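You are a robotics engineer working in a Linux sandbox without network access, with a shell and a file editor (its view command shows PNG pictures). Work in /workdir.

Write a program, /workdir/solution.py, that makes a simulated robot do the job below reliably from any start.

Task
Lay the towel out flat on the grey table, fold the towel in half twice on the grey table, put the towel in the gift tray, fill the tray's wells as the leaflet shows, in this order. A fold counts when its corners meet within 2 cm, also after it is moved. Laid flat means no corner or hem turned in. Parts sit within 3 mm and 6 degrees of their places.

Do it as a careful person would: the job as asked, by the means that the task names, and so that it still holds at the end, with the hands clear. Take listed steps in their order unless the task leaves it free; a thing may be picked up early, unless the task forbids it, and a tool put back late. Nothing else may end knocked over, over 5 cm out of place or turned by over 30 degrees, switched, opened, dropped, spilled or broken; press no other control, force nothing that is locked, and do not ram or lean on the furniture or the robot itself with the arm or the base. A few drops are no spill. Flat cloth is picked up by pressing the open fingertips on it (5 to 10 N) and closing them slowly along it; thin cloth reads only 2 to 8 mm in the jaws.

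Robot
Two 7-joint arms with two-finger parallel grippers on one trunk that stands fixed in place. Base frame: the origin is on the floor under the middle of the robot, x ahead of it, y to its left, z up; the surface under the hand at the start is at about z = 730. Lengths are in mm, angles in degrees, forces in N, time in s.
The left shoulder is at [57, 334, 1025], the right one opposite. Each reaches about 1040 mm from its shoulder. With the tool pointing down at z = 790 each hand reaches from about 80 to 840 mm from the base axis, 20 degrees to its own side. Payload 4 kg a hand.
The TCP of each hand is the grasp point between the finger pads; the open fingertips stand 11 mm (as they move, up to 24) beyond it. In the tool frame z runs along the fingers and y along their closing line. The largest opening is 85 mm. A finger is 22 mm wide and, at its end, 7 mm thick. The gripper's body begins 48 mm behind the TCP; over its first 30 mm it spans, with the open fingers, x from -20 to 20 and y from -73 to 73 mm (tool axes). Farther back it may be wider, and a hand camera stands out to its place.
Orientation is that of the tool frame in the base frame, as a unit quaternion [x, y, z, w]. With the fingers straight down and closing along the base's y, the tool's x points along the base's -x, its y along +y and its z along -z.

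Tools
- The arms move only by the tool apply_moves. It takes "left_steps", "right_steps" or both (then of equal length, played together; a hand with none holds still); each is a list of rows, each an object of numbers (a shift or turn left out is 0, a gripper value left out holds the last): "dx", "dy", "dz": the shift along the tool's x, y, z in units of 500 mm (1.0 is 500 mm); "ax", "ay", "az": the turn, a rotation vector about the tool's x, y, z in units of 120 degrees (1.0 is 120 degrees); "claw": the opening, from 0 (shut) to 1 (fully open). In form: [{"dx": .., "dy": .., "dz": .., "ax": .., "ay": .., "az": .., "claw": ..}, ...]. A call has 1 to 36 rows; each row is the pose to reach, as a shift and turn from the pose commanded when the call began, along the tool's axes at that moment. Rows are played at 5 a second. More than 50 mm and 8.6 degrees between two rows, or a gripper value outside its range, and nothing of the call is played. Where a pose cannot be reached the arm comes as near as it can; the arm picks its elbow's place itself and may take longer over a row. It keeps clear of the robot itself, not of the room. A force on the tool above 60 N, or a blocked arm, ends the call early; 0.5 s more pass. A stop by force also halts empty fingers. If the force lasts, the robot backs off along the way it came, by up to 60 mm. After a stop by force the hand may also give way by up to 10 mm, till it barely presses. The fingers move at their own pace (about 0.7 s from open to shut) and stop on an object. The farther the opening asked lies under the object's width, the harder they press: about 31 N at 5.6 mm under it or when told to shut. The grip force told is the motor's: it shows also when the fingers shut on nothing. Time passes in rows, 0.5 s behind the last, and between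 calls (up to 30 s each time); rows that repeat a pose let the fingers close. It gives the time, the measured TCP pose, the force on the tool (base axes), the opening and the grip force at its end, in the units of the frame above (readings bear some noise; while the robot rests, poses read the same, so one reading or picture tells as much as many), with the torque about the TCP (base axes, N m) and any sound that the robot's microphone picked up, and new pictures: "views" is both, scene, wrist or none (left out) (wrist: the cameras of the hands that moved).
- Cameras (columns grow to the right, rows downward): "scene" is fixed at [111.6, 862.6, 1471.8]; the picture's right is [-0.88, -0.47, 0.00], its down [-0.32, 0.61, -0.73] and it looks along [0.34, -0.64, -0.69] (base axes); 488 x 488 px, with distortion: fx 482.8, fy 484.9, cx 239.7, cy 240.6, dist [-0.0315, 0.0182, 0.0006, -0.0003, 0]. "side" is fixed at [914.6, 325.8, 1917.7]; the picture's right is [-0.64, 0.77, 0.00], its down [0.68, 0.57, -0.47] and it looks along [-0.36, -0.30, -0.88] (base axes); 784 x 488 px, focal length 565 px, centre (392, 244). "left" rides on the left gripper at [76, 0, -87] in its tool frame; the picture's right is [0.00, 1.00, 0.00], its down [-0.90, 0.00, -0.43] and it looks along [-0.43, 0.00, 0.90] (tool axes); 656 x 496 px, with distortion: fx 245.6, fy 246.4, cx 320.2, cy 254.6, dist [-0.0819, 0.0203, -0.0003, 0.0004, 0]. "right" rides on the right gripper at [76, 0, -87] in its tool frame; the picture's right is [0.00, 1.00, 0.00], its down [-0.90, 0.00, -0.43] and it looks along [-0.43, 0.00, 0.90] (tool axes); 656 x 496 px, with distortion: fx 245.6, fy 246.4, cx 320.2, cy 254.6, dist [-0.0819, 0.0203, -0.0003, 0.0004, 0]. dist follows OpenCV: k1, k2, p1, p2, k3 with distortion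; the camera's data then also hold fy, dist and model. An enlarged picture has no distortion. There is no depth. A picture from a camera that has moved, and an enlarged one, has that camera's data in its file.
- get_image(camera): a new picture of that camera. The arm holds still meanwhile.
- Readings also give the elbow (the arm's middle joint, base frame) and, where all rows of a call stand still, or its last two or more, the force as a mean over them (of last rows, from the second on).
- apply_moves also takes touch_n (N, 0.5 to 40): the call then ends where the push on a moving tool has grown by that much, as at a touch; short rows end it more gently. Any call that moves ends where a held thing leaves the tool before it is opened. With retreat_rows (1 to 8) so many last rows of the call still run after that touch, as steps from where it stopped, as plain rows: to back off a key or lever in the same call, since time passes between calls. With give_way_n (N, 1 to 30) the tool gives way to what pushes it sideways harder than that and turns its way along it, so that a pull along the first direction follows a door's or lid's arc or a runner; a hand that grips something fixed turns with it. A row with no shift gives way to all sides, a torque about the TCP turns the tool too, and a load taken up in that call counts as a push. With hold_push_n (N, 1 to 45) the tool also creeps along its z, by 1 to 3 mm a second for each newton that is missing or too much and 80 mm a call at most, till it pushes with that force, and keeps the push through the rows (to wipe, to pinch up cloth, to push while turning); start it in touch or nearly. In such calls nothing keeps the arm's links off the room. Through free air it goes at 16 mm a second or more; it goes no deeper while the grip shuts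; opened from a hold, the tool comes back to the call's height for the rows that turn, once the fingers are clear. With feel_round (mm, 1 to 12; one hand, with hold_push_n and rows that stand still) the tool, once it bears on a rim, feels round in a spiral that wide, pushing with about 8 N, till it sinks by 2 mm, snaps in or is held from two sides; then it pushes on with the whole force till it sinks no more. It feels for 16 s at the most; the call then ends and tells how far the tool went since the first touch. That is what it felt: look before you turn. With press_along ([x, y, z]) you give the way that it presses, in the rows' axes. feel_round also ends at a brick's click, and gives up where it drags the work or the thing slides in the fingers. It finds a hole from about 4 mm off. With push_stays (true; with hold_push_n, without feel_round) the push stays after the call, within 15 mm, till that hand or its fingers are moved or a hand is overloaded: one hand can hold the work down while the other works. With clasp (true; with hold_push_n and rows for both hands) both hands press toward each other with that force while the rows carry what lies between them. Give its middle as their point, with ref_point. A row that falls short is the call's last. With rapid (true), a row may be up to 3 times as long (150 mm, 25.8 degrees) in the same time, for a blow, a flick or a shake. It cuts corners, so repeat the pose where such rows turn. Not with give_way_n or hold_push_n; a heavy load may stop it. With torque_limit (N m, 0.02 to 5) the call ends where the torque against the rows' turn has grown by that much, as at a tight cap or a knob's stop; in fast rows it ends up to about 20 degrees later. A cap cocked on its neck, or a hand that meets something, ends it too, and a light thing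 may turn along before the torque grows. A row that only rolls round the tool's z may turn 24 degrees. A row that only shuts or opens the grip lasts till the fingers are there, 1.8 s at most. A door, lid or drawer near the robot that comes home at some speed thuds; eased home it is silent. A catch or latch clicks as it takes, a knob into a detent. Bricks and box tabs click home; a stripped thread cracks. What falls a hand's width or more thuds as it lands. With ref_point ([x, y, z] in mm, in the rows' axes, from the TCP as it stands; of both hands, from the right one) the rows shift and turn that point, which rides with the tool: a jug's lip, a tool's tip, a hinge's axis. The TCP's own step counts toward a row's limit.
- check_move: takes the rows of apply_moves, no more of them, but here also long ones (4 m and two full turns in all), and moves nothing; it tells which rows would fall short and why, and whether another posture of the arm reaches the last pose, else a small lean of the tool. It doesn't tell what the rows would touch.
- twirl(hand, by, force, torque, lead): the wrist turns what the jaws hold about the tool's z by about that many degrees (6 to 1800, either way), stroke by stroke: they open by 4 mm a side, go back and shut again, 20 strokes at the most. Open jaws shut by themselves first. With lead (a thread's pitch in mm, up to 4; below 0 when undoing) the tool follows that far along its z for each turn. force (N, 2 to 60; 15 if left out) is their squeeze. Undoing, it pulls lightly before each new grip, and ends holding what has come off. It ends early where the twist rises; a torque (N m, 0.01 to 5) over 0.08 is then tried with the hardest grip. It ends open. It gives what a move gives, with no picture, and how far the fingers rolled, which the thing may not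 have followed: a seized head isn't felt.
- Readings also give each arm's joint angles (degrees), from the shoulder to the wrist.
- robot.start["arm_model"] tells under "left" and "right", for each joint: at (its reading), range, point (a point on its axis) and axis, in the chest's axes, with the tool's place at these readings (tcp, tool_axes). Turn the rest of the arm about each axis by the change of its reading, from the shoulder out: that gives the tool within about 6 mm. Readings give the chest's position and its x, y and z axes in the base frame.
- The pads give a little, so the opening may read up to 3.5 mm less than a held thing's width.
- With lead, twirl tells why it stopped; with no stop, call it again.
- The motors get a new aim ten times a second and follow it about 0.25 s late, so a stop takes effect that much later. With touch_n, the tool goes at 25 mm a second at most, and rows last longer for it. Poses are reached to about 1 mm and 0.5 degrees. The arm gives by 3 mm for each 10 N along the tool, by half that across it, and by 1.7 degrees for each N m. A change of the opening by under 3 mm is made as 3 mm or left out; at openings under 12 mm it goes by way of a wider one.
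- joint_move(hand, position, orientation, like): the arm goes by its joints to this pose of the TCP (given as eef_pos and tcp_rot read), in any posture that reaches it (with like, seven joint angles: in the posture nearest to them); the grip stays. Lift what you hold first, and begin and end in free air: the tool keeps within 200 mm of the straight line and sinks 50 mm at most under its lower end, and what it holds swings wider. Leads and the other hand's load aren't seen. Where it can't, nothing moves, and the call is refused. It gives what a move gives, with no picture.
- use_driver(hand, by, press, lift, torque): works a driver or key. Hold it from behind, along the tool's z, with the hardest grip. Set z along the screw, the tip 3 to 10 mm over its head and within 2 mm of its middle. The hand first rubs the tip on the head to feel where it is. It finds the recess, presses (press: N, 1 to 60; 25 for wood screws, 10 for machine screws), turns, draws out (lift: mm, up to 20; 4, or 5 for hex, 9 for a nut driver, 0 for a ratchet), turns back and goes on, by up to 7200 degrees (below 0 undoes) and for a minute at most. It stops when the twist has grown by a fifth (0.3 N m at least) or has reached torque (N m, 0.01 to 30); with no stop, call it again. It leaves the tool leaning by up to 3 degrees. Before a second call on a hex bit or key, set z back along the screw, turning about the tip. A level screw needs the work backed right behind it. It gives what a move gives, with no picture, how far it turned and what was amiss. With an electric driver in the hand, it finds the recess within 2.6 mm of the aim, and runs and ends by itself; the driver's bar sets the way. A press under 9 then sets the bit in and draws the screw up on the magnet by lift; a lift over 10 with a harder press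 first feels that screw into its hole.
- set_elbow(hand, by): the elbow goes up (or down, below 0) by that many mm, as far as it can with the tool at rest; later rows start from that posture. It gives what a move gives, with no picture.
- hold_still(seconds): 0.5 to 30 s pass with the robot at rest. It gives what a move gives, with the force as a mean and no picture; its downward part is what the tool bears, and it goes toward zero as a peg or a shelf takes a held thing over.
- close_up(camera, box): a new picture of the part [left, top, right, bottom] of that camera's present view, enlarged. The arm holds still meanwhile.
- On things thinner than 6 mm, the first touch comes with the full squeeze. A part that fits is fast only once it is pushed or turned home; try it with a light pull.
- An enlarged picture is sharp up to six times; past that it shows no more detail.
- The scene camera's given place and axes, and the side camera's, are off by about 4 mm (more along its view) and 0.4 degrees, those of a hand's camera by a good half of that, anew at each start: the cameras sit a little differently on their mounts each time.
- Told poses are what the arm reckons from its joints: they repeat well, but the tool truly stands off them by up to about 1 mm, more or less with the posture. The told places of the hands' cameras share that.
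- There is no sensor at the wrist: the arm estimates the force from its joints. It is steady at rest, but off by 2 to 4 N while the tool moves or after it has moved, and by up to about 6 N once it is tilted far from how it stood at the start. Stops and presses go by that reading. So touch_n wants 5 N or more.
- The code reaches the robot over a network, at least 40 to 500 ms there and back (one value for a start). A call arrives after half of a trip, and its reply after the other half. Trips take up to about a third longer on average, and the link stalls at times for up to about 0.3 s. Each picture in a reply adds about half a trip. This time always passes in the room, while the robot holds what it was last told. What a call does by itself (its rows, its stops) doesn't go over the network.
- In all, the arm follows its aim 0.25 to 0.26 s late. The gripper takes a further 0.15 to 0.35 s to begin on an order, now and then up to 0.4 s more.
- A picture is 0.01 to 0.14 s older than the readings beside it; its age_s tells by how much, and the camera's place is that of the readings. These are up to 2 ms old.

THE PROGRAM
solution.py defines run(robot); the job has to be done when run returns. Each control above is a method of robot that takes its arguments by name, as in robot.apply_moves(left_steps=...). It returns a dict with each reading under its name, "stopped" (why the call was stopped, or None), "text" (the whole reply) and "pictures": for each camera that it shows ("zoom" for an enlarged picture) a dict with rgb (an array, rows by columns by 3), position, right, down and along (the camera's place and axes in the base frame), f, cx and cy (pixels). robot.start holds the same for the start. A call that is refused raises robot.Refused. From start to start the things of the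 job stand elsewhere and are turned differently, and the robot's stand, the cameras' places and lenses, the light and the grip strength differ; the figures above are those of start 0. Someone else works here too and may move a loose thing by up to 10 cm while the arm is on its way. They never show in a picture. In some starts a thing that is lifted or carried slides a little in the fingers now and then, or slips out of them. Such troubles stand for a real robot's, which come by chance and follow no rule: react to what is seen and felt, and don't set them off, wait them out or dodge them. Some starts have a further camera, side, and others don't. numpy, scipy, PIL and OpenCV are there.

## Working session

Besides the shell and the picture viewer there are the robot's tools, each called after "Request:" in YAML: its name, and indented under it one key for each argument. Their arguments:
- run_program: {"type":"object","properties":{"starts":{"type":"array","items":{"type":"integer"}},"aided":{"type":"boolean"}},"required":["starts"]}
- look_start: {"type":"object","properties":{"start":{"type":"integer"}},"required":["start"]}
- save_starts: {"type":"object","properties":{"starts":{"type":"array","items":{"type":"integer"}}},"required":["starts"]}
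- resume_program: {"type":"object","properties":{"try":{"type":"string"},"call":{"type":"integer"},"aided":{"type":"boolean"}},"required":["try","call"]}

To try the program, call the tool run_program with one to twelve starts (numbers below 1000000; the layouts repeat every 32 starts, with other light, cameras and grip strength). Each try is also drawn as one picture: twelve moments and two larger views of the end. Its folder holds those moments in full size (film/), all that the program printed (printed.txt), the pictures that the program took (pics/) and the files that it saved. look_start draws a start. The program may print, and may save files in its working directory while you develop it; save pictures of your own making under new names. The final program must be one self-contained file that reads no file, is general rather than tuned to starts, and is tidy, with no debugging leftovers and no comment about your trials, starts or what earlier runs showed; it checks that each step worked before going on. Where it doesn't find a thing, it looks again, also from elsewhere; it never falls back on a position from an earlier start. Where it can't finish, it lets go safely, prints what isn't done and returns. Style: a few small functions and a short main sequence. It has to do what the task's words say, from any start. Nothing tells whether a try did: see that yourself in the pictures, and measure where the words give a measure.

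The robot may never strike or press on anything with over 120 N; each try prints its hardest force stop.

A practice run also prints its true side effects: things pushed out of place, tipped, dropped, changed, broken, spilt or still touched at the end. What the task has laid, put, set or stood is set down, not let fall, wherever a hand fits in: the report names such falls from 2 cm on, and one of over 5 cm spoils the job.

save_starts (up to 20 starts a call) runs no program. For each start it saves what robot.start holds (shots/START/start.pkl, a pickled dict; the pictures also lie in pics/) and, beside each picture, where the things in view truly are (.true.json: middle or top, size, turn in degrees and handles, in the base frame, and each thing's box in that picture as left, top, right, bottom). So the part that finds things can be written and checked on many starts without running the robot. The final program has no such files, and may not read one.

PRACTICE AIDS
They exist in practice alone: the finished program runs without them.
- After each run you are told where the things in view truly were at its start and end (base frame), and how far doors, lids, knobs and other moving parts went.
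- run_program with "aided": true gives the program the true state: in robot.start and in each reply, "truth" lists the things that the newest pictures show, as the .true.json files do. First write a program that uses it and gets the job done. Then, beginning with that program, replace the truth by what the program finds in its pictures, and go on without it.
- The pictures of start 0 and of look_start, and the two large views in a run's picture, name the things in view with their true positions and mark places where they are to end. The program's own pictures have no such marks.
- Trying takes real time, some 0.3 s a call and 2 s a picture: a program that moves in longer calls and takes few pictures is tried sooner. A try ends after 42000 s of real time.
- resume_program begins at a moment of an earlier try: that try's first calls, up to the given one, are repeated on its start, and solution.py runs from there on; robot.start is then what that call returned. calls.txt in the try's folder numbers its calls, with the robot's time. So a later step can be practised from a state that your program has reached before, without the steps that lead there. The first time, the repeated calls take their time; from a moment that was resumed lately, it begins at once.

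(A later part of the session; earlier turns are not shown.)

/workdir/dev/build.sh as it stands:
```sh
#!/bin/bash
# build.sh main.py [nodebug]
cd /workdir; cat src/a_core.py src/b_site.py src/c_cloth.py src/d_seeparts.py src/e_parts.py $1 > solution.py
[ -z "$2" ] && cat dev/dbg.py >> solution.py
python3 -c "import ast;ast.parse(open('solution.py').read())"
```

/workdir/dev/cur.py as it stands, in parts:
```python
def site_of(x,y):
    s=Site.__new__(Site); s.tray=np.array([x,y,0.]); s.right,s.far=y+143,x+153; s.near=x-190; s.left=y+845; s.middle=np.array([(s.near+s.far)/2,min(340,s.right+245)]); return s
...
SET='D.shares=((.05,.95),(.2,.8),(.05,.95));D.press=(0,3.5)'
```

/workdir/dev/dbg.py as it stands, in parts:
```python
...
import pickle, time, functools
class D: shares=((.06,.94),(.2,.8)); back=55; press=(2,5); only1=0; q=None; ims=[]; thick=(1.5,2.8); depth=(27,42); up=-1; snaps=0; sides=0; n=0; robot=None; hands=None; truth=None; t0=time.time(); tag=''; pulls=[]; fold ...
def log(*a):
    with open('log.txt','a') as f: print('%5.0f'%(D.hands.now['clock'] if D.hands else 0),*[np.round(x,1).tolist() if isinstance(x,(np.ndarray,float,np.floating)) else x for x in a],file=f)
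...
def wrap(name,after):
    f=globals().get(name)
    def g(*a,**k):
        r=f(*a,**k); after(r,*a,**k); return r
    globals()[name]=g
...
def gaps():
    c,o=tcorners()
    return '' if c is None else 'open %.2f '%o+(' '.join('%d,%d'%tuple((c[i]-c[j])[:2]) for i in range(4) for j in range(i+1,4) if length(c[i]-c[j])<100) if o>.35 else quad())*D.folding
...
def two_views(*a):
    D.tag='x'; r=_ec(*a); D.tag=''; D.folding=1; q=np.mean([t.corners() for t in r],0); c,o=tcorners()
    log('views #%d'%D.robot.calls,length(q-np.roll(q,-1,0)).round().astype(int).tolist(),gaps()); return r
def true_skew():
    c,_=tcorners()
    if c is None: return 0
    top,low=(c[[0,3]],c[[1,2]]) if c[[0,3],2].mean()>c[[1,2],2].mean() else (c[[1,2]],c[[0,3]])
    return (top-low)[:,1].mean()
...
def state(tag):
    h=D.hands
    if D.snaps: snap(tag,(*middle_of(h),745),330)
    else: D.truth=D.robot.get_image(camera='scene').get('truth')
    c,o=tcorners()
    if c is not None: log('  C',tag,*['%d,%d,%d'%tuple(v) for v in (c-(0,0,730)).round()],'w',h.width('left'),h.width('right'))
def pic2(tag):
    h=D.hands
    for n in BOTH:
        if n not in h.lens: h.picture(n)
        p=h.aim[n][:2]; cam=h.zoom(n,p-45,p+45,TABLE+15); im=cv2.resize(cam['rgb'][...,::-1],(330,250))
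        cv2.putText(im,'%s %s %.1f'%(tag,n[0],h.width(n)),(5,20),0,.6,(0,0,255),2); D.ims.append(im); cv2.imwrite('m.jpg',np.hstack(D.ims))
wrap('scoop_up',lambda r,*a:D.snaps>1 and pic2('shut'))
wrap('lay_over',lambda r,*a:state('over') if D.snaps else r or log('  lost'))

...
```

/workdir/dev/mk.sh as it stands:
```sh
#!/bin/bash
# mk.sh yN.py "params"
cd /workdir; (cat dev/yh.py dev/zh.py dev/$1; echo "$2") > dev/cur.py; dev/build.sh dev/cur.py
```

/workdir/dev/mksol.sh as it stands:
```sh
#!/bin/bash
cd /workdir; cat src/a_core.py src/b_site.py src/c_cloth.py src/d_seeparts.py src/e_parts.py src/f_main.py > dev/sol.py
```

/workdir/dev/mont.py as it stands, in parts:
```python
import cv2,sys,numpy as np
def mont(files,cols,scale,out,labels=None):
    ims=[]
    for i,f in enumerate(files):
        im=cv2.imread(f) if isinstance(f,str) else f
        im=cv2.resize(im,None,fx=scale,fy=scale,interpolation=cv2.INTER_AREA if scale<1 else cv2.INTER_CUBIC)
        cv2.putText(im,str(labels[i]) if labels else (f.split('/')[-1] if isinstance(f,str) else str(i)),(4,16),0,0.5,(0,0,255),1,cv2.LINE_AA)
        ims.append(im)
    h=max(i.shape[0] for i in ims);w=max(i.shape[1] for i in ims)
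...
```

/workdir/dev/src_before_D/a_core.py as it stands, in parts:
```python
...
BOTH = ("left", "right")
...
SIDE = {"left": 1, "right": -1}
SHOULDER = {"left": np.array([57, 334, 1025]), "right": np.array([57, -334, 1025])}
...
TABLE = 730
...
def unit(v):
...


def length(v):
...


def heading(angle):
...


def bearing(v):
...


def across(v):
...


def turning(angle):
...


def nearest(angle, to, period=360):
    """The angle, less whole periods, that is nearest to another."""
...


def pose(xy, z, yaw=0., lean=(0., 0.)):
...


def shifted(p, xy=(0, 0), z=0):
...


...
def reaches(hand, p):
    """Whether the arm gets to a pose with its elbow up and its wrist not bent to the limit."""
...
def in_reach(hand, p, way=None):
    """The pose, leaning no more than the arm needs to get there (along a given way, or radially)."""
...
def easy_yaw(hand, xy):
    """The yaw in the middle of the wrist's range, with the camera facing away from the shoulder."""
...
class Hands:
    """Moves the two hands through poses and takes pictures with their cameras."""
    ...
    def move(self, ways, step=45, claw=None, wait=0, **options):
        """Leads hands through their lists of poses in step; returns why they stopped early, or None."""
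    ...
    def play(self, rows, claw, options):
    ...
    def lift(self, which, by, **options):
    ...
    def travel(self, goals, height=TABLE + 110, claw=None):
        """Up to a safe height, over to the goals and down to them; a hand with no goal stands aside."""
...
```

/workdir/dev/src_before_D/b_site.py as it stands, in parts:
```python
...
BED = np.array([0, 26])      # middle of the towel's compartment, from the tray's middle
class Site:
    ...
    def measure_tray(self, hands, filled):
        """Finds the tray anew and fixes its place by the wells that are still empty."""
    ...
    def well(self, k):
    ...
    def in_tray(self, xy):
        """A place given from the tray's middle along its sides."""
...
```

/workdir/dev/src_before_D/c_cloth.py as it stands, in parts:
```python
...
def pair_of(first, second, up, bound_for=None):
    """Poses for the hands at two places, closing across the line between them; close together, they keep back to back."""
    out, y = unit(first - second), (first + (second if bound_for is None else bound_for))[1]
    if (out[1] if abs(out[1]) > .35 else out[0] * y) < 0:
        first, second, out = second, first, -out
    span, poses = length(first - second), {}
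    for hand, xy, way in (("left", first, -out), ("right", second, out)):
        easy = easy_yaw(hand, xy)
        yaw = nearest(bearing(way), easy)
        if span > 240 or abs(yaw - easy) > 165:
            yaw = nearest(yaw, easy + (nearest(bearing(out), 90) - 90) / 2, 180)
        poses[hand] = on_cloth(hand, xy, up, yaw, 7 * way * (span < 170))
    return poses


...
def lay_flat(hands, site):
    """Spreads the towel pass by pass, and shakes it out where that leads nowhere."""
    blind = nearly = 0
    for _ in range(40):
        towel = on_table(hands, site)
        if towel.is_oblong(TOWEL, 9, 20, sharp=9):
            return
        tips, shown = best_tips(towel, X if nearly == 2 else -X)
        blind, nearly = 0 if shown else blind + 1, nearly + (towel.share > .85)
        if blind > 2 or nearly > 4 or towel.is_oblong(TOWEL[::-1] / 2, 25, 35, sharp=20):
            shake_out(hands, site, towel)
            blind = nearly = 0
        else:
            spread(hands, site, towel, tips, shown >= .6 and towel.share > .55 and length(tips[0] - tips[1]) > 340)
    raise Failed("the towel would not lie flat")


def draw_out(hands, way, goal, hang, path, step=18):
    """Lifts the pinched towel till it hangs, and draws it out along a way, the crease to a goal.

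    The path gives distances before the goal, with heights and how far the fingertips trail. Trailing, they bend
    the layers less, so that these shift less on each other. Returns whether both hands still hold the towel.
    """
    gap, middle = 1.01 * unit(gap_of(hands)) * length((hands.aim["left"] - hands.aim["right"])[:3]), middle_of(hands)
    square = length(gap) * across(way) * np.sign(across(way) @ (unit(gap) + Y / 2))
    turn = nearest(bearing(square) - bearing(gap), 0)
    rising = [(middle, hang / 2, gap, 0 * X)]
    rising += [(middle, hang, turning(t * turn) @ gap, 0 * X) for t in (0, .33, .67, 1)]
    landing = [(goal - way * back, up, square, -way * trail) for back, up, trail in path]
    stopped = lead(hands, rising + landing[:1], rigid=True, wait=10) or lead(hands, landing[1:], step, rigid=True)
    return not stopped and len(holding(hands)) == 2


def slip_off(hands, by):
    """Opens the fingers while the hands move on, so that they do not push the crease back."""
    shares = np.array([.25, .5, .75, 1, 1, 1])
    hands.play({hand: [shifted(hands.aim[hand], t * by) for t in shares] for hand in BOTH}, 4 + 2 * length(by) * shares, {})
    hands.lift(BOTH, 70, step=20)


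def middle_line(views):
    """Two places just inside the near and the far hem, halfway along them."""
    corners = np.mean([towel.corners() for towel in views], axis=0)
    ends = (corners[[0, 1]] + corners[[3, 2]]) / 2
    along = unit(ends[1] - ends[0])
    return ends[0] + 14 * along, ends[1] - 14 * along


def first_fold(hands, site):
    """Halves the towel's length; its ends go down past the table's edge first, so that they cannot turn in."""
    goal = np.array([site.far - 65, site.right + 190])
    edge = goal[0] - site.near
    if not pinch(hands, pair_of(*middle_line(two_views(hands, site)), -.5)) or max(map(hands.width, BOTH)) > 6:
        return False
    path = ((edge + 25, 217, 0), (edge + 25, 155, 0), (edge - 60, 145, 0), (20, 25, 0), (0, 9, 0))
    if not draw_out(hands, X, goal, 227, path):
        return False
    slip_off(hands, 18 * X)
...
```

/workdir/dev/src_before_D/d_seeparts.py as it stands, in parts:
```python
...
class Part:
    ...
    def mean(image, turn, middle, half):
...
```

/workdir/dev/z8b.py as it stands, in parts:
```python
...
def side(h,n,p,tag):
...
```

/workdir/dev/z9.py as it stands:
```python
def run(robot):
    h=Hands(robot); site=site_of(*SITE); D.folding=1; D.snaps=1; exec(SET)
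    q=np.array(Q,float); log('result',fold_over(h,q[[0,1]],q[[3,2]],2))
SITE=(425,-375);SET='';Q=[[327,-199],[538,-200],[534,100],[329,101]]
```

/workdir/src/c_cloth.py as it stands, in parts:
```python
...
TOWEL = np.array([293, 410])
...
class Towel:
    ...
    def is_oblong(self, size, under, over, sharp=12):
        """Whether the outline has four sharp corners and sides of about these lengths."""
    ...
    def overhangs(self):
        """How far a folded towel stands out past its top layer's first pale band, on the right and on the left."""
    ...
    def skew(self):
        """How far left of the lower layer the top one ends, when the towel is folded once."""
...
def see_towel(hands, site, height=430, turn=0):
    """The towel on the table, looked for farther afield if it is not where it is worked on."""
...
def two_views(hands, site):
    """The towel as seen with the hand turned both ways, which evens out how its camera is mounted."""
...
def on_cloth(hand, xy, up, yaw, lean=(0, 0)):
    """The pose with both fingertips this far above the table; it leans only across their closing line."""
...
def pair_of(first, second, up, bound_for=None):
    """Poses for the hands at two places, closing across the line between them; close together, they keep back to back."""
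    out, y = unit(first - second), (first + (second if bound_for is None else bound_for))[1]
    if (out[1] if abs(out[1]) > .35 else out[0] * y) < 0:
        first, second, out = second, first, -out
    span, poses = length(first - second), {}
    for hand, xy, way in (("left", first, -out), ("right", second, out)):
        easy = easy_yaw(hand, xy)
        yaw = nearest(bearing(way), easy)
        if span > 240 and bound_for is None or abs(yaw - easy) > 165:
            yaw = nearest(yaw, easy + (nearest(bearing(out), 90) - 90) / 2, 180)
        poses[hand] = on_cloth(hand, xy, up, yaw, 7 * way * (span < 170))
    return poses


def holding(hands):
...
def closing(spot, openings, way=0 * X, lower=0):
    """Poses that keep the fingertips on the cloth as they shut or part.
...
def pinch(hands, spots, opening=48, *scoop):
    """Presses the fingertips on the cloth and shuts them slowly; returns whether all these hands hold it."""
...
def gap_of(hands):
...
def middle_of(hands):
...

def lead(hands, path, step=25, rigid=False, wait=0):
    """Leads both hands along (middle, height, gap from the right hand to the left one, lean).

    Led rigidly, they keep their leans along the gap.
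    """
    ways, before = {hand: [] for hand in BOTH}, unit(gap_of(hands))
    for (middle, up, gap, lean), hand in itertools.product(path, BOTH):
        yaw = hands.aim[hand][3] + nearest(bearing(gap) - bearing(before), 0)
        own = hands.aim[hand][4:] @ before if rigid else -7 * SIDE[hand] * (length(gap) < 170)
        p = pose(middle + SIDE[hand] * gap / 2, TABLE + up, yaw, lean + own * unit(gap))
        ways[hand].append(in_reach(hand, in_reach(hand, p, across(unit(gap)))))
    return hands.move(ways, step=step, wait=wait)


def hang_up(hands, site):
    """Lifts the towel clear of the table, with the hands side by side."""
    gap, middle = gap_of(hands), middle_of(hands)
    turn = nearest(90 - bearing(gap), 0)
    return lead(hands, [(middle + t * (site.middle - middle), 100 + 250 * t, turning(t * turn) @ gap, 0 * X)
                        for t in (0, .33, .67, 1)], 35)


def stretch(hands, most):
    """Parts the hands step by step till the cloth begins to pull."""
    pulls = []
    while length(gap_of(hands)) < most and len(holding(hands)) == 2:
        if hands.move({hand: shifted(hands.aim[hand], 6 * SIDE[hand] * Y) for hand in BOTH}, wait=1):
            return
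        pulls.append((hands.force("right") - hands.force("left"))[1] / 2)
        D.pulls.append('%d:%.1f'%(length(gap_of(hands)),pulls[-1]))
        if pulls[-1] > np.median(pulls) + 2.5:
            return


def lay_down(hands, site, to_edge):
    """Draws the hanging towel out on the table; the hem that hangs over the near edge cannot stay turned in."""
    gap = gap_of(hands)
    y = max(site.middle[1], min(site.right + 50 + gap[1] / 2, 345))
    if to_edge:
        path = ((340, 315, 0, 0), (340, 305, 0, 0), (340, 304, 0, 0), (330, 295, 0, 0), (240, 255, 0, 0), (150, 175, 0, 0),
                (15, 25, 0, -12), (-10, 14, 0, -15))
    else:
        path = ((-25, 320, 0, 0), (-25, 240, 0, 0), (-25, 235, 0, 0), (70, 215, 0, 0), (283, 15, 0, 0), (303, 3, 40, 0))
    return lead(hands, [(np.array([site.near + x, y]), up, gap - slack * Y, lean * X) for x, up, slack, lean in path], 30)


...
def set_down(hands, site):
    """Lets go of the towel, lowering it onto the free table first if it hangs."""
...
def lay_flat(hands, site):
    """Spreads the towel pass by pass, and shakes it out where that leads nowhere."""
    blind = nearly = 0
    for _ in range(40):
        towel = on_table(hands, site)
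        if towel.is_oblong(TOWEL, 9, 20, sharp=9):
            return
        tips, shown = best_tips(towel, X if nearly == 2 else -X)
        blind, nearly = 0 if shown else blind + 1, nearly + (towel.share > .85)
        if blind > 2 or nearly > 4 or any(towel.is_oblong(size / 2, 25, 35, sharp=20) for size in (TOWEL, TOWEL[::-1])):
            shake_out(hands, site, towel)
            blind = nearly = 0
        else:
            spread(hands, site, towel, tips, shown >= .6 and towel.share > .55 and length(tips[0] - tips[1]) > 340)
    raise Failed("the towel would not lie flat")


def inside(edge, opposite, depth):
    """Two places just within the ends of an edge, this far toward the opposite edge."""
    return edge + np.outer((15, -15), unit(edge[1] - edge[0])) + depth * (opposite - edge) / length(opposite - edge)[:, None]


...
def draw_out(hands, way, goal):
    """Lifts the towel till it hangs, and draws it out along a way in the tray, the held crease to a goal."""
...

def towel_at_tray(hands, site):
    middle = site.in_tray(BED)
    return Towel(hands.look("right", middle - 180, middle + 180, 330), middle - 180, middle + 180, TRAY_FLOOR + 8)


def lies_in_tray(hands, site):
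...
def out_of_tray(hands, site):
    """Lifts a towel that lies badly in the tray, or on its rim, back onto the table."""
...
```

Request:
resume_program:
  try: "050_start6"
  call: 127
  aided: true

```text
start 6: the program ran to its end; ended at 386 s after 26 calls; force stops 0; side effects: none; picture: runs/104_start6/film.png
truly, at the start (base frame, mm): towel middle [497.0, -68.0, 756.0], its own corners [[511.0, 44.0, 731.0], [452.0, -47.0, 731.0], [393.0, -111.0, 743.0], [596.0, -40.0, 731.0]], 21% lying open; grey table top [565.0, -45.0, 730.0], turned -90.0 degrees; gift tray top [425.0, -349.0, 735.0], turned -90.0 degrees; cedar block middle [326.0, 319.0, 752.0], turned -8.0 degrees; cedar block middle [380.0, 304.0, 752.0], turned 8.0 degrees; soap bar middle [298.0, 372.0, 752.0], turned 112.0 degrees; teal mending spool middle [658.0, 248.0, 753.0], turned 84.0 degrees; yellow mending spool middle [512.0, 356.0, 753.0], turned -8.0 degrees; cream mending spool middle [717.0, 111.0, 753.0], turned 107.0 degrees; gift tray leaflet middle [734.0, -264.0, 863.0], turned -79.0 degrees; gift tray middle [425.0, -375.0, 745.0], turned -90.0 degrees
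truly, at the end (base frame, mm): towel middle [426.0, 32.0, 734.0], its own corners [[325.0, 104.0, 732.0], [328.0, 98.0, 731.0], [327.0, 93.0, 744.0], [329.0, 104.0, 734.0]], 27% lying open; grey table top [565.0, -45.0, 730.0], turned -90.0 degrees; gift tray top [425.0, -349.0, 735.0], turned -90.0 degrees; cedar block middle [391.0, 387.0, 752.0], turned 3.0 degrees; cedar block middle [570.0, 417.0, 752.0], turned 23.0 degrees; soap bar middle [298.0, 372.0, 752.0], turned 112.0 degrees; teal mending spool middle [658.0, 248.0, 753.0], turned 84.0 degrees; yellow mending spool middle [512.0, 356.0, 753.0], turned -8.0 degrees; cream mending spool middle [717.0, 111.0, 753.0], turned 107.0 degrees; gift tray leaflet middle [734.0, -264.0, 863.0], turned -79.0 degrees
```

```bash
cd /workdir; cat runs/104*/log.txt | cut -c1-190; python3 dev/mont.py dev/m.png 5 .7 runs/104*/s*.jpg
```

```text
  334   pinch l(342,-157) lean 0 w 3.2 F 4 r(522,-157) lean 0 w 4.3 F 7
  340   C over 326,98,5 329,92,1 332,54,13 334,55,42 w 2.9 4.0
  347   C off 327,100,2 330,94,1 331,76,21 332,100,4 w 74.3 74.0
  353   F 1.5 4.0
  360   C swept 326,101,2 328,95,1 329,91,15 330,102,3 w 74.0 74.0
  366   F 2.7 6.4
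  372   C swept 326,102,2 329,96,1 328,91,14 330,103,3 w 74.0 74.9
  378   F 3.3 3.4
  385   C swept 325,104,2 328,98,1 327,93,14 329,104,4 w 74.9 74.0
  385 result True
  385 END real 171
```

View /workdir/dev/m.png

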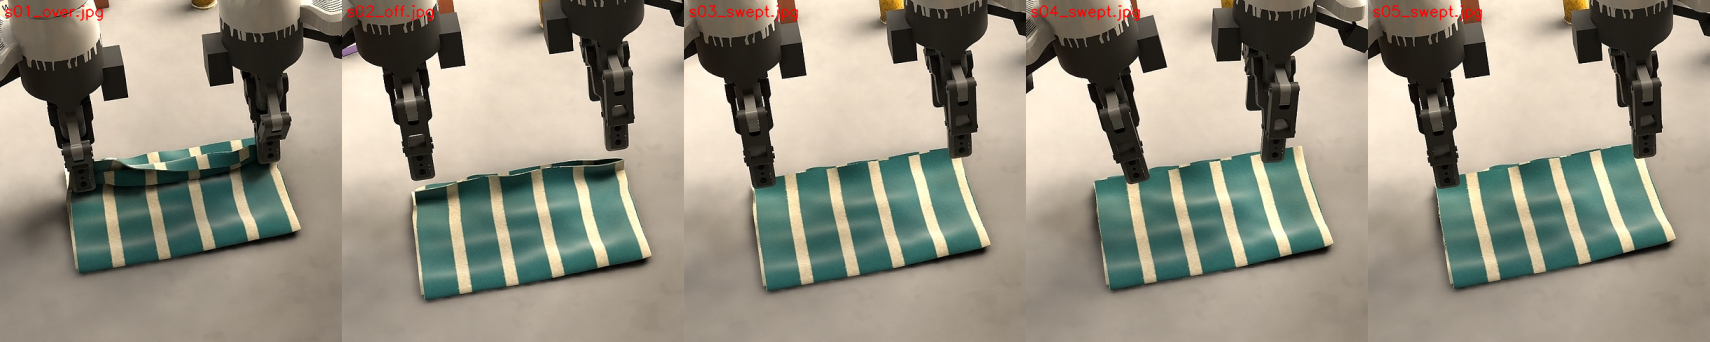

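```bash
cd /workdir; dev/mk.sh z9.py "SET='D.shares=((.07,.93),(.2,.8));D.press=(0,3.5);D.depth=(27,68);D.back=78'"
```

```text
(no output)
```

Request:
resume_program:
  try: "050_start6"
  call: 127
  aided: true

```text
start 6: the program ran to its end; ended at 372 s after 21 calls; force stops 0; side effects: none; picture: runs/105_start6/film.png
truly, at the start (base frame, mm): towel middle [497.0, -68.0, 756.0], its own corners [[511.0, 44.0, 731.0], [452.0, -47.0, 731.0], [393.0, -111.0, 743.0], [596.0, -40.0, 731.0]], 21% lying open; grey table top [565.0, -45.0, 730.0], turned -90.0 degrees; gift tray top [425.0, -349.0, 735.0], turned -90.0 degrees; cedar block middle [326.0, 319.0, 752.0], turned -8.0 degrees; cedar block middle [380.0, 304.0, 752.0], turned 8.0 degrees; soap bar middle [298.0, 372.0, 752.0], turned 112.0 degrees; teal mending spool middle [658.0, 248.0, 753.0], turned 84.0 degrees; yellow mending spool middle [512.0, 356.0, 753.0], turned -8.0 degrees; cream mending spool middle [717.0, 111.0, 753.0], turned 107.0 degrees; gift tray leaflet middle [734.0, -264.0, 863.0], turned -79.0 degrees; gift tray middle [425.0, -375.0, 745.0], turned -90.0 degrees
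truly, at the end (base frame, mm): towel middle [429.0, 64.0, 735.0], its own corners [[323.0, 127.0, 735.0], [325.0, 121.0, 731.0], [334.0, 103.0, 764.0], [345.0, 78.0, 736.0]], 26% lying open; grey table top [565.0, -45.0, 730.0], turned -90.0 degrees; gift tray top [425.0, -349.0, 735.0], turned -90.0 degrees; cedar block middle [391.0, 387.0, 752.0], turned 3.0 degrees; cedar block middle [570.0, 417.0, 752.0], turned 23.0 degrees; soap bar middle [298.0, 372.0, 752.0], turned 112.0 degrees; teal mending spool middle [658.0, 248.0, 753.0], turned 84.0 degrees; yellow mending spool middle [512.0, 356.0, 753.0], turned -8.0 degrees; cream mending spool middle [717.0, 111.0, 753.0], turned 107.0 degrees; gift tray leaflet middle [734.0, -264.0, 863.0], turned -79.0 degrees
```

```bash
cd /workdir; dev/mk.sh z9.py "SET='D.shares=((.07,.93),(.2,.8));D.press=(0,3.5);D.depth=(27,34)'"
```

```text
(no output)
```

Request:
resume_program:
  try: "050_start6"
  call: 127
  aided: true

```text
start 6: the program ran to its end; ended at 372 s after 20 calls; force stops 0; side effects: none; picture: runs/106_start6/film.png
truly, at the start (base frame, mm): towel middle [497.0, -68.0, 756.0], its own corners [[511.0, 44.0, 731.0], [452.0, -47.0, 731.0], [393.0, -111.0, 743.0], [596.0, -40.0, 731.0]], 21% lying open; grey table top [565.0, -45.0, 730.0], turned -90.0 degrees; gift tray top [425.0, -349.0, 735.0], turned -90.0 degrees; cedar block middle [326.0, 319.0, 752.0], turned -8.0 degrees; cedar block middle [380.0, 304.0, 752.0], turned 8.0 degrees; soap bar middle [298.0, 372.0, 752.0], turned 112.0 degrees; teal mending spool middle [658.0, 248.0, 753.0], turned 84.0 degrees; yellow mending spool middle [512.0, 356.0, 753.0], turned -8.0 degrees; cream mending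 spool middle [717.0, 111.0, 753.0], turned 107.0 degrees; gift tray leaflet middle [734.0, -264.0, 863.0], turned -79.0 degrees; gift tray middle [425.0, -375.0, 745.0], turned -90.0 degrees
truly, at the end (base frame, mm): towel middle [427.0, 53.0, 735.0], its own corners [[321.0, 106.0, 734.0], [325.0, 102.0, 731.0], [336.0, 39.0, 739.0], [333.0, 127.0, 735.0]], 26% lying open; grey table top [565.0, -45.0, 730.0], turned -90.0 degrees; gift tray top [425.0, -349.0, 735.0], turned -90.0 degrees; cedar block middle [391.0, 387.0, 752.0], turned 3.0 degrees; cedar block middle [570.0, 417.0, 752.0], turned 23.0 degrees; soap bar middle [298.0, 372.0, 752.0], turned 112.0 degrees; teal mending spool middle [658.0, 248.0, 753.0], turned 84.0 degrees; yellow mending spool middle [512.0, 356.0, 753.0], turned -8.0 degrees; cream mending spool middle [717.0, 111.0, 753.0], turned 107.0 degrees; gift tray leaflet middle [734.0, -264.0, 863.0], turned -79.0 degrees
```

```bash
cd /workdir; cat runs/10[56]*/log.txt | cut -c1-190; python3 dev/mont.py dev/m.png 4 .7 runs/10[56]*/s*.jpg
```

```text
  335   pinch l(342,-131) lean 0 w 9.2 F 3 r(522,-131) lean 0 w 4.0 F 7
  339   C over 331,97,5 333,92,1 331,25,14 333,25,30 w 9.2 3.6
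  346   C off 333,99,6 335,93,1 334,26,30 334,27,35 w 74.9 74.3
  352   F 6.7 4.4
  359   C swept 323,115,5 326,109,1 344,20,9 342,57,9 w 74.9 74.0
  365   F 3.3 4.5
  371   C swept 323,127,5 325,121,1 334,102,35 345,78,6 w 74.0 74.9
  371 result True
  371 END real 157
  333   pinch l(342,-165) lean 0 w 3.2 F 3 r(522,-165) lean 0 w 2.9 F 6
  339   C over 328,101,3 330,96,1 334,62,12 332,63,37 w 3.2 2.9
  346   C off 328,101,7 330,96,1 337,39,10 335,42,25 w 74.3 74.0
  352   F 6.8 5.2
  359   C swept 325,104,5 328,99,1 337,37,9 335,66,16 w 74.3 74.3
  365   F 4.2 6.2
  371   C swept 321,106,4 325,102,1 336,39,9 333,127,5 w 74.0 74.0
  371 result True
  371 END real 141
```

View /workdir/dev/m.png

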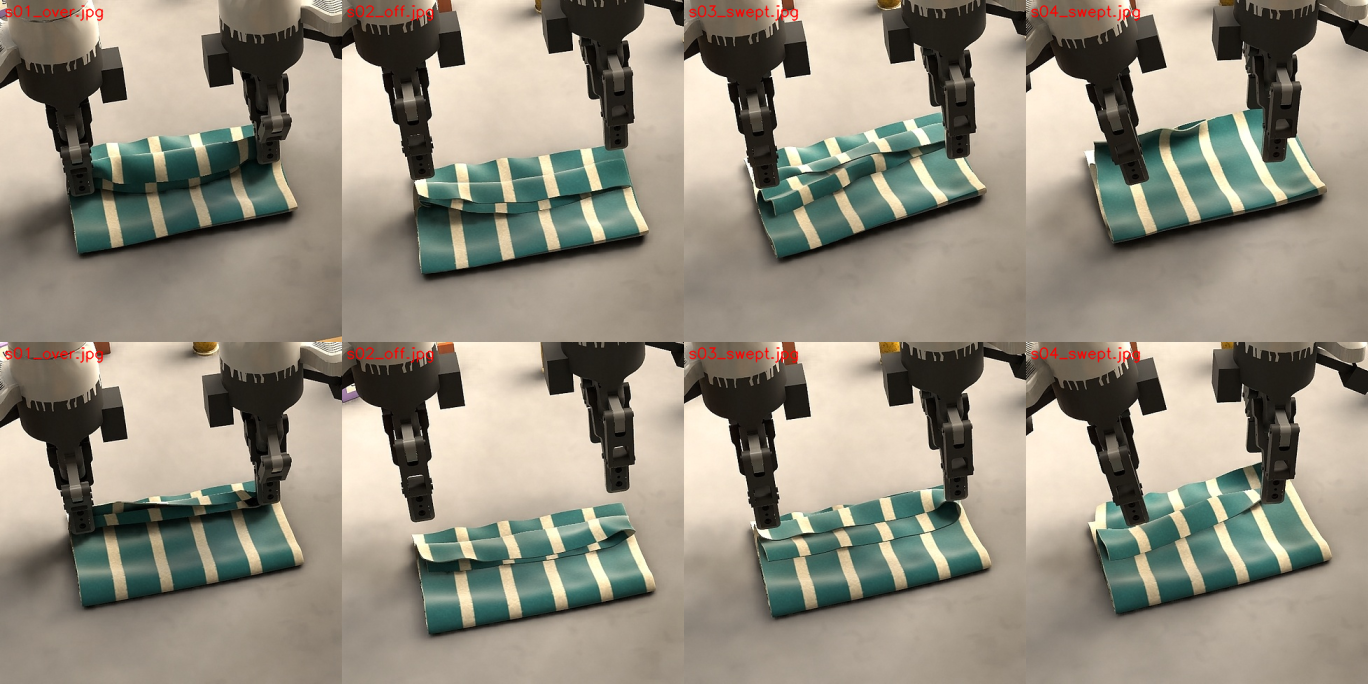

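```bash
cd /workdir; python3 - <<'E'
s=open('src/c_cloth.py').read()
a=s.index('def inside('); b=s.index('def towel_at_tray(')
s=s[:a]+'''def draw_out(hands, way, goal, hang, path, step=18):
    """Lifts the pinched towel till it hangs, and draws it out along a way, the crease to a goal.

    The path gives distances before the goal, with heights. Returns whether both hands still hold the towel.
    """
    gap, middle = 1.01 * gap_of(hands), middle_of(hands)
    square = length(gap) * across(way) * np.sign(across(way) @ (unit(gap) + Y / 2))
    turn = nearest(bearing(square) - bearing(gap), 0)
    rising = [(middle, hang / 2, gap)] + [(middle, hang, turning(t * turn) @ gap) for t in (0, .33, .67, 1)]
    landing = [(goal - way * back, up, square) for back, up in path]
    stopped = lead(hands, rising + landing[:1], rigid=True, wait=10) or lead(hands, landing[1:], step, rigid=True)
    return not stopped and len(holding(hands)) == 2


def slip_off(hands, way, opening, farther=0):
    """Opens the fingers while the hands move on, so that they do not push the cloth back, and lifts them."""
    on = np.append(np.array([.25, .5, .75, 1, 1]) * opening / 2, opening / 2 + np.linspace(0, farther, 3))
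    hands.play({hand: [in_reach(hand, shifted(hands.aim[hand], by * way), way) for by in on] for hand in BOTH},
               4 + np.minimum(2 * on, opening), {})
    hands.lift(BOTH, 70, step=20)


def corners_of(views):
    return np.mean([towel.corners() for towel in views], axis=0)


def first_fold(hands, site):
    """Halves the towel's length; its ends go down past the table's edge first, so that they cannot turn in."""
    corners = corners_of(two_views(hands, site))
    ends = (corners[[0, 1]] + corners[[3, 2]]) / 2
    spots = pair_of(*(ends + np.outer((14, -14), unit(ends[1] - ends[0]))), -.5)
    if not pinch(hands, spots) or max(map(hands.width, BOTH)) > 6:
        return False
    goal = np.array([site.far - 65, max(-100, site.right + (220 if site.right < 0 else 200))])
    edge = goal[0] - site.near
    if not draw_out(hands, X, goal, 227, ((edge + 25, 217), (edge + 25, 155), (edge - 60, 145), (20, 25), (0, 9))):
        return False
    slip_off(hands, X, 36)
    return True


def inside(edge, opposite, depth):
    """Two places just within the ends of an edge, this far toward the opposite edge."""
    inward = (opposite - edge) / length(opposite - edge)[:, None]
    return edge + np.outer((15, -15), unit(edge[1] - edge[0])) + depth * inward


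def facing(edge, opposite):
    """The way square to an edge that leads toward the opposite one."""
    way = across(unit(edge[1] - edge[0]))
    return way * np.sign(way @ (opposite - edge)[0])


def lay_over(hands, targets):
    """Carries the held edge in a low arc to two places; returns whether both hands still hold it."""
    start, goal, gap = middle_of(hands), targets.mean(0), gap_of(hands)
    last = unit(targets[1] - targets[0]) * length(gap) * np.sign((targets[1] - targets[0]) @ gap)
    angles = np.array([20, 45, 70, 95, 120, 145, 165, 180])
    arc = [(start + (1 - cos) / 2 * (goal - start), 78 * sin + angle / 15, gap + (1 - cos) / 2 * (last - gap))
           for angle, (cos, sin) in zip(angles, heading(angles).T)]
    return not lead(hands, arc, 20, rigid=True, wait=2) and len(holding(hands)) == 2


def sweep(hands, xy, way):
    """Smooths down an edge that stays bent up: one finger holds the cloth while the other sweeps along a way."""
    spots = {hand: on_cloth(hand, xy, 3.5, nearest(bearing(way) + 90, easy_yaw(hand, xy), 180)) for hand in BOTH}
    hand = min(BOTH, key=lambda hand: (not reaches(hand, spots[hand]), abs(length(xy - SHOULDER[hand][:2]) - 450)))
    openings = np.minimum(np.arange(4, 90, 5), 74)
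    if not hands.travel({hand: shifted(spots[hand], z=35)}, claw=4):
        hands.move({hand: [shifted(spots[hand], z=8), spots[hand]]}, step=15, wait=2)
        hands.play({hand: list(closing(spots[hand], [4, *openings[:-1]], -way, -1.5))}, openings, {})
        hands.lift([hand], 45, step=25)


def second_fold(hands, site, views):
    """Halves the towel's width by laying one side on the other; returns the way that the new crease faces, or None.

    The lower layer has the longer way round the new crease, so the side where it stands out is the one lifted.
    """
    leftward = site.right > 0 or np.mean([towel.skew() for towel in views]) * D.flip > -1
    edge, goal = corners_of(views)[np.array([[0, 1], [3, 2]])][::1 if leftward else -1]
    if not pinch(hands, pair_of(*inside(edge, goal, 42), -1, goal.mean(0)), 56, facing(edge, goal), 2.8):
        return None
    if not lay_over(hands, inside(goal, edge, 45)):
        return None
    slip_off(hands, -facing(goal, edge), 44, 24); state('off')
    for xy in inside(goal, edge, 55)[::-1]:
        sweep(hands, xy, -facing(goal, edge))
    return -Y if leftward else Y


def to_tray(hands, site, way):
    """Scoops up the last crease, which faces this way, lifts the towel over the rim and draws it out in the tray."""
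    site.measure_tray(hands, 0)
    crease, hems = see_towel(hands, site).corners()[np.array([[0, 1], [3, 2]])][::1 if way[1] < 0 else -1]
    goal = site.in_tray(BED - 15 * X + 32 * way)
    if pinch(hands, pair_of(*inside(crease, hems, 56), .5, goal), 68, facing(crease, hems), 3.5):
        path = ((130, 150), (115, 105), (60, 60), (15, 30), (0, 19))
        if draw_out(hands, turning(site.tray[2]) @ way, goal, 160, path, 15):
            hands.move({hand: hands.aim[hand] for hand in BOTH}, claw=70, wait=2)
            hands.lift(BOTH, 90, step=20)
    set_down(hands, site)
    return lies_in_tray(hands, site)


def fold_and_pack(hands, site):
    """Folds the flat towel twice and puts it in the tray; returns whether every step came out well."""
    if not first_fold(hands, site):
        return False
    views = two_views(hands, site)
    way = second_fold(hands, site, views) if views[0].is_oblong(TOWEL[::-1] / (2, 1), 9, 18) else None
    if way is None or not two_views(hands, site)[0].is_oblong(TOWEL[::-1] / 2, 12, 20):
        return False
    if to_tray(hands, site, way):
        return True
    out_of_tray(hands, site)
    return False


'''+s[b:]
a=s.index('def lead('); b=s.index('def stretch(')
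s=s[:a]+'''def lead(hands, path, step=25, rigid=False, wait=0):
    """Leads both hands along (middle, height, gap from the right hand to the left one, and maybe a lean along x).

    Led rigidly, they keep their leans along the gap.
    """
    ways, before = {hand: [] for hand in BOTH}, unit(gap_of(hands))
    for (middle, up, gap, *lean), hand in itertools.product(path, BOTH):
        yaw = hands.aim[hand][3] + nearest(bearing(gap) - bearing(before), 0)
        own = hands.aim[hand][4:] @ before if rigid else -7 * SIDE[hand] * (length(gap) < 170)
        p = pose(middle + SIDE[hand] * gap / 2, TABLE + up, yaw, sum(lean) * X + own * unit(gap))
        ways[hand].append(in_reach(hand, in_reach(hand, p, across(unit(gap)))))
    return hands.move(ways, step=step, wait=wait)


def hang_up(hands, site):
    """Lifts the towel clear of the table, with the hands side by side."""
    gap, middle = gap_of(hands), middle_of(hands)
    turn = nearest(90 - bearing(gap), 0)
    return lead(hands, [(middle + t * (site.middle - middle), 100 + 250 * t, turning(t * turn) @ gap)
                        for t in (0, .33, .67, 1)], 35)


'''+s[b:]
s=s.replace("up, gap - slack * Y, lean * X) for","up, gap - slack * Y, lean) for")
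s=s.replace("any(towel.is_oblong(size / 2, 25, 35, sharp=20) for size in (TOWEL, TOWEL[::-1]))","towel.is_oblong(TOWEL[::-1] / 2, 25, 35, sharp=20)")
s=s.replace("if span > 240 and bound_for is None or abs","if span > 240 or abs")
s=s.replace("towel.is_oblong(TOWEL, 9, 20, sharp=9)","towel.is_oblong(TOWEL, 12, 20, sharp=9)")
open('src/c_cloth.py','w').write(s)
d=open('dev/dbg.py').read()
d=d.replace("class D: ","class D: flip=1; ").replace("wrap('scoop_up',lambda r,*a:D.snaps>1 and pic2('shut'))\n","")
d=d.replace("wrap('lay_over',lambda r,*a:state('over') if D.snaps else r or log('  lost'))","wrap('lay_over',lambda r,*a:state('over'))\nwrap('second_fold',lambda r,*a:(log('  way',r),state('swept')))")
d=d.replace("round().astype(int).tolist(),gaps()); return r","round().astype(int).tolist(),gaps(),*(['skew',np.array([t.skew() for t in r]),'true %.1f'%true_skew()] if .4<r[0].share<.7 else ['over',np.array([t.overhangs() for t in r])] if r[0].share<.4 else [])); return r")
open('dev/dbg.py','w').write(d)
E
grep -n "true_skew()" dev/dbg.py | cut -c1-120
cat > dev/z6.py <<'E'
def run(robot):
    h=Hands(robot); site=site_of(*SITE); D.folding=1; D.snaps=1; exec(SET)
    way=second_fold(h,site,two_views(h,site)); two_views(h,site)
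    if TRAY_TOO: log('tray',to_tray(h,site,way))
SITE=(425,-375);SET='';TRAY_TOO=1
E
dev/mk.sh z6.py ""
```

```text
66:    log('views #%d'%D.robot.calls,length(q-np.roll(q,-1,0)).round().astype(int).tolist(),gaps(),*(['skew',np.array([t
67:def true_skew():
```

Request:
resume_program:
  try: "050_start6"
  call: 127
  aided: true

```text
start 6: the program ran to its end; ended at 457 s after 49 calls; force stops 0; side effects: none; picture: runs/107_start6/film.png
truly, at the start (base frame, mm): towel middle [497.0, -68.0, 756.0], its own corners [[511.0, 44.0, 731.0], [452.0, -47.0, 731.0], [393.0, -111.0, 743.0], [596.0, -40.0, 731.0]], 21% lying open; grey table top [565.0, -45.0, 730.0], turned -90.0 degrees; gift tray top [425.0, -349.0, 735.0], turned -90.0 degrees; cedar block middle [326.0, 319.0, 752.0], turned -8.0 degrees; cedar block middle [380.0, 304.0, 752.0], turned 8.0 degrees; soap bar middle [298.0, 372.0, 752.0], turned 112.0 degrees; teal mending spool middle [658.0, 248.0, 753.0], turned 84.0 degrees; yellow mending spool middle [512.0, 356.0, 753.0], turned -8.0 degrees; cream mending spool middle [717.0, 111.0, 753.0], turned 107.0 degrees; gift tray leaflet middle [734.0, -264.0, 863.0], turned -79.0 degrees; gift tray middle [425.0, -375.0, 745.0], turned -90.0 degrees
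truly, at the end (base frame, mm): towel middle [409.0, -355.0, 739.0], its own corners [[310.0, -280.0, 737.0], [314.0, -284.0, 736.0], [311.0, -294.0, 751.0], [316.0, -278.0, 738.0]], 26% lying open; grey table top [565.0, -45.0, 730.0], turned -90.0 degrees; gift tray top [425.0, -349.0, 735.0], turned -90.0 degrees; cedar block middle [391.0, 387.0, 752.0], turned 3.0 degrees; cedar block middle [570.0, 417.0, 752.0], turned 23.0 degrees; soap bar middle [298.0, 372.0, 752.0], turned 112.0 degrees; teal mending spool middle [658.0, 248.0, 753.0], turned 84.0 degrees; yellow mending spool middle [512.0, 356.0, 753.0], turned -8.0 degrees; cream mending spool middle [717.0, 111.0, 753.0], turned 107.0 degrees; gift tray middle [425.0, -375.0, 745.0], turned -90.0 degrees; stretcher middle [480.0, -632.0, 747.0], turned 0.0 degrees; gift tray leaflet middle [734.0, -264.0, 863.0], turned -79.0 degrees; hand wheel middle [300.0, -660.0, 761.0], turned 90.0 degrees; loom beam middle [474.0, -690.0, 743.0], turned -90.0 degrees
```

```bash
cd /workdir; cat runs/107*/log.txt | cut -c1-190; python3 dev/mont.py dev/m.png 5 .6 runs/107*/s*.jpg
```

```text
  330 views #5 [212, 299, 205, 301] open 0.51 -3,4 0,-8 skew [7.9, 6.6] true 6.0
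  350   pinch l(341,-157) lean 0 w 3.6 F 4 r(522,-157) lean 0 w 4.0 F 6
  355   C over 328,97,6 331,92,1 331,54,14 333,54,42 w 3.2 4.0
  361   C off 329,102,2 331,97,1 330,82,22 331,103,3 w 48.1 48.1
  388   way [-0.0, -1.0]
  388   C swept 328,102,2 330,97,1 329,93,14 330,104,3 w 4.0 74.3
  401 views #30 [215, 147, 205, 154] open 0.27 0,-6 1,5 -1,3 1,-2 max 15 over [[7.5, 1.5], [8.5, 6.0]]
  410 tray [425.9, -374.4, -0.0] match 1.57 contrast 1.00
  413 s08_towel #36 share 0.27 sides [215, 147, 207, 155] blunt 5 open 0.27 0,-6 1,5 -1,3 1,-2 max 15
  430   pinch l(337,9) lean 0 w 7.2 F 5 r(518,5) lean 0 w 6.8 F 7
  442   drawn True 6.8 5.6
  456 s09_towel #49 share 0.25 sides [204, 145, 198, 144] blunt 3 open 0.26 -2,-10 3,6 -3,4 1,0 max 21
  456   in tray True [[144.0, 204.7], [117.0, 78.0]]
  456 tray True
  456 END real 303
```

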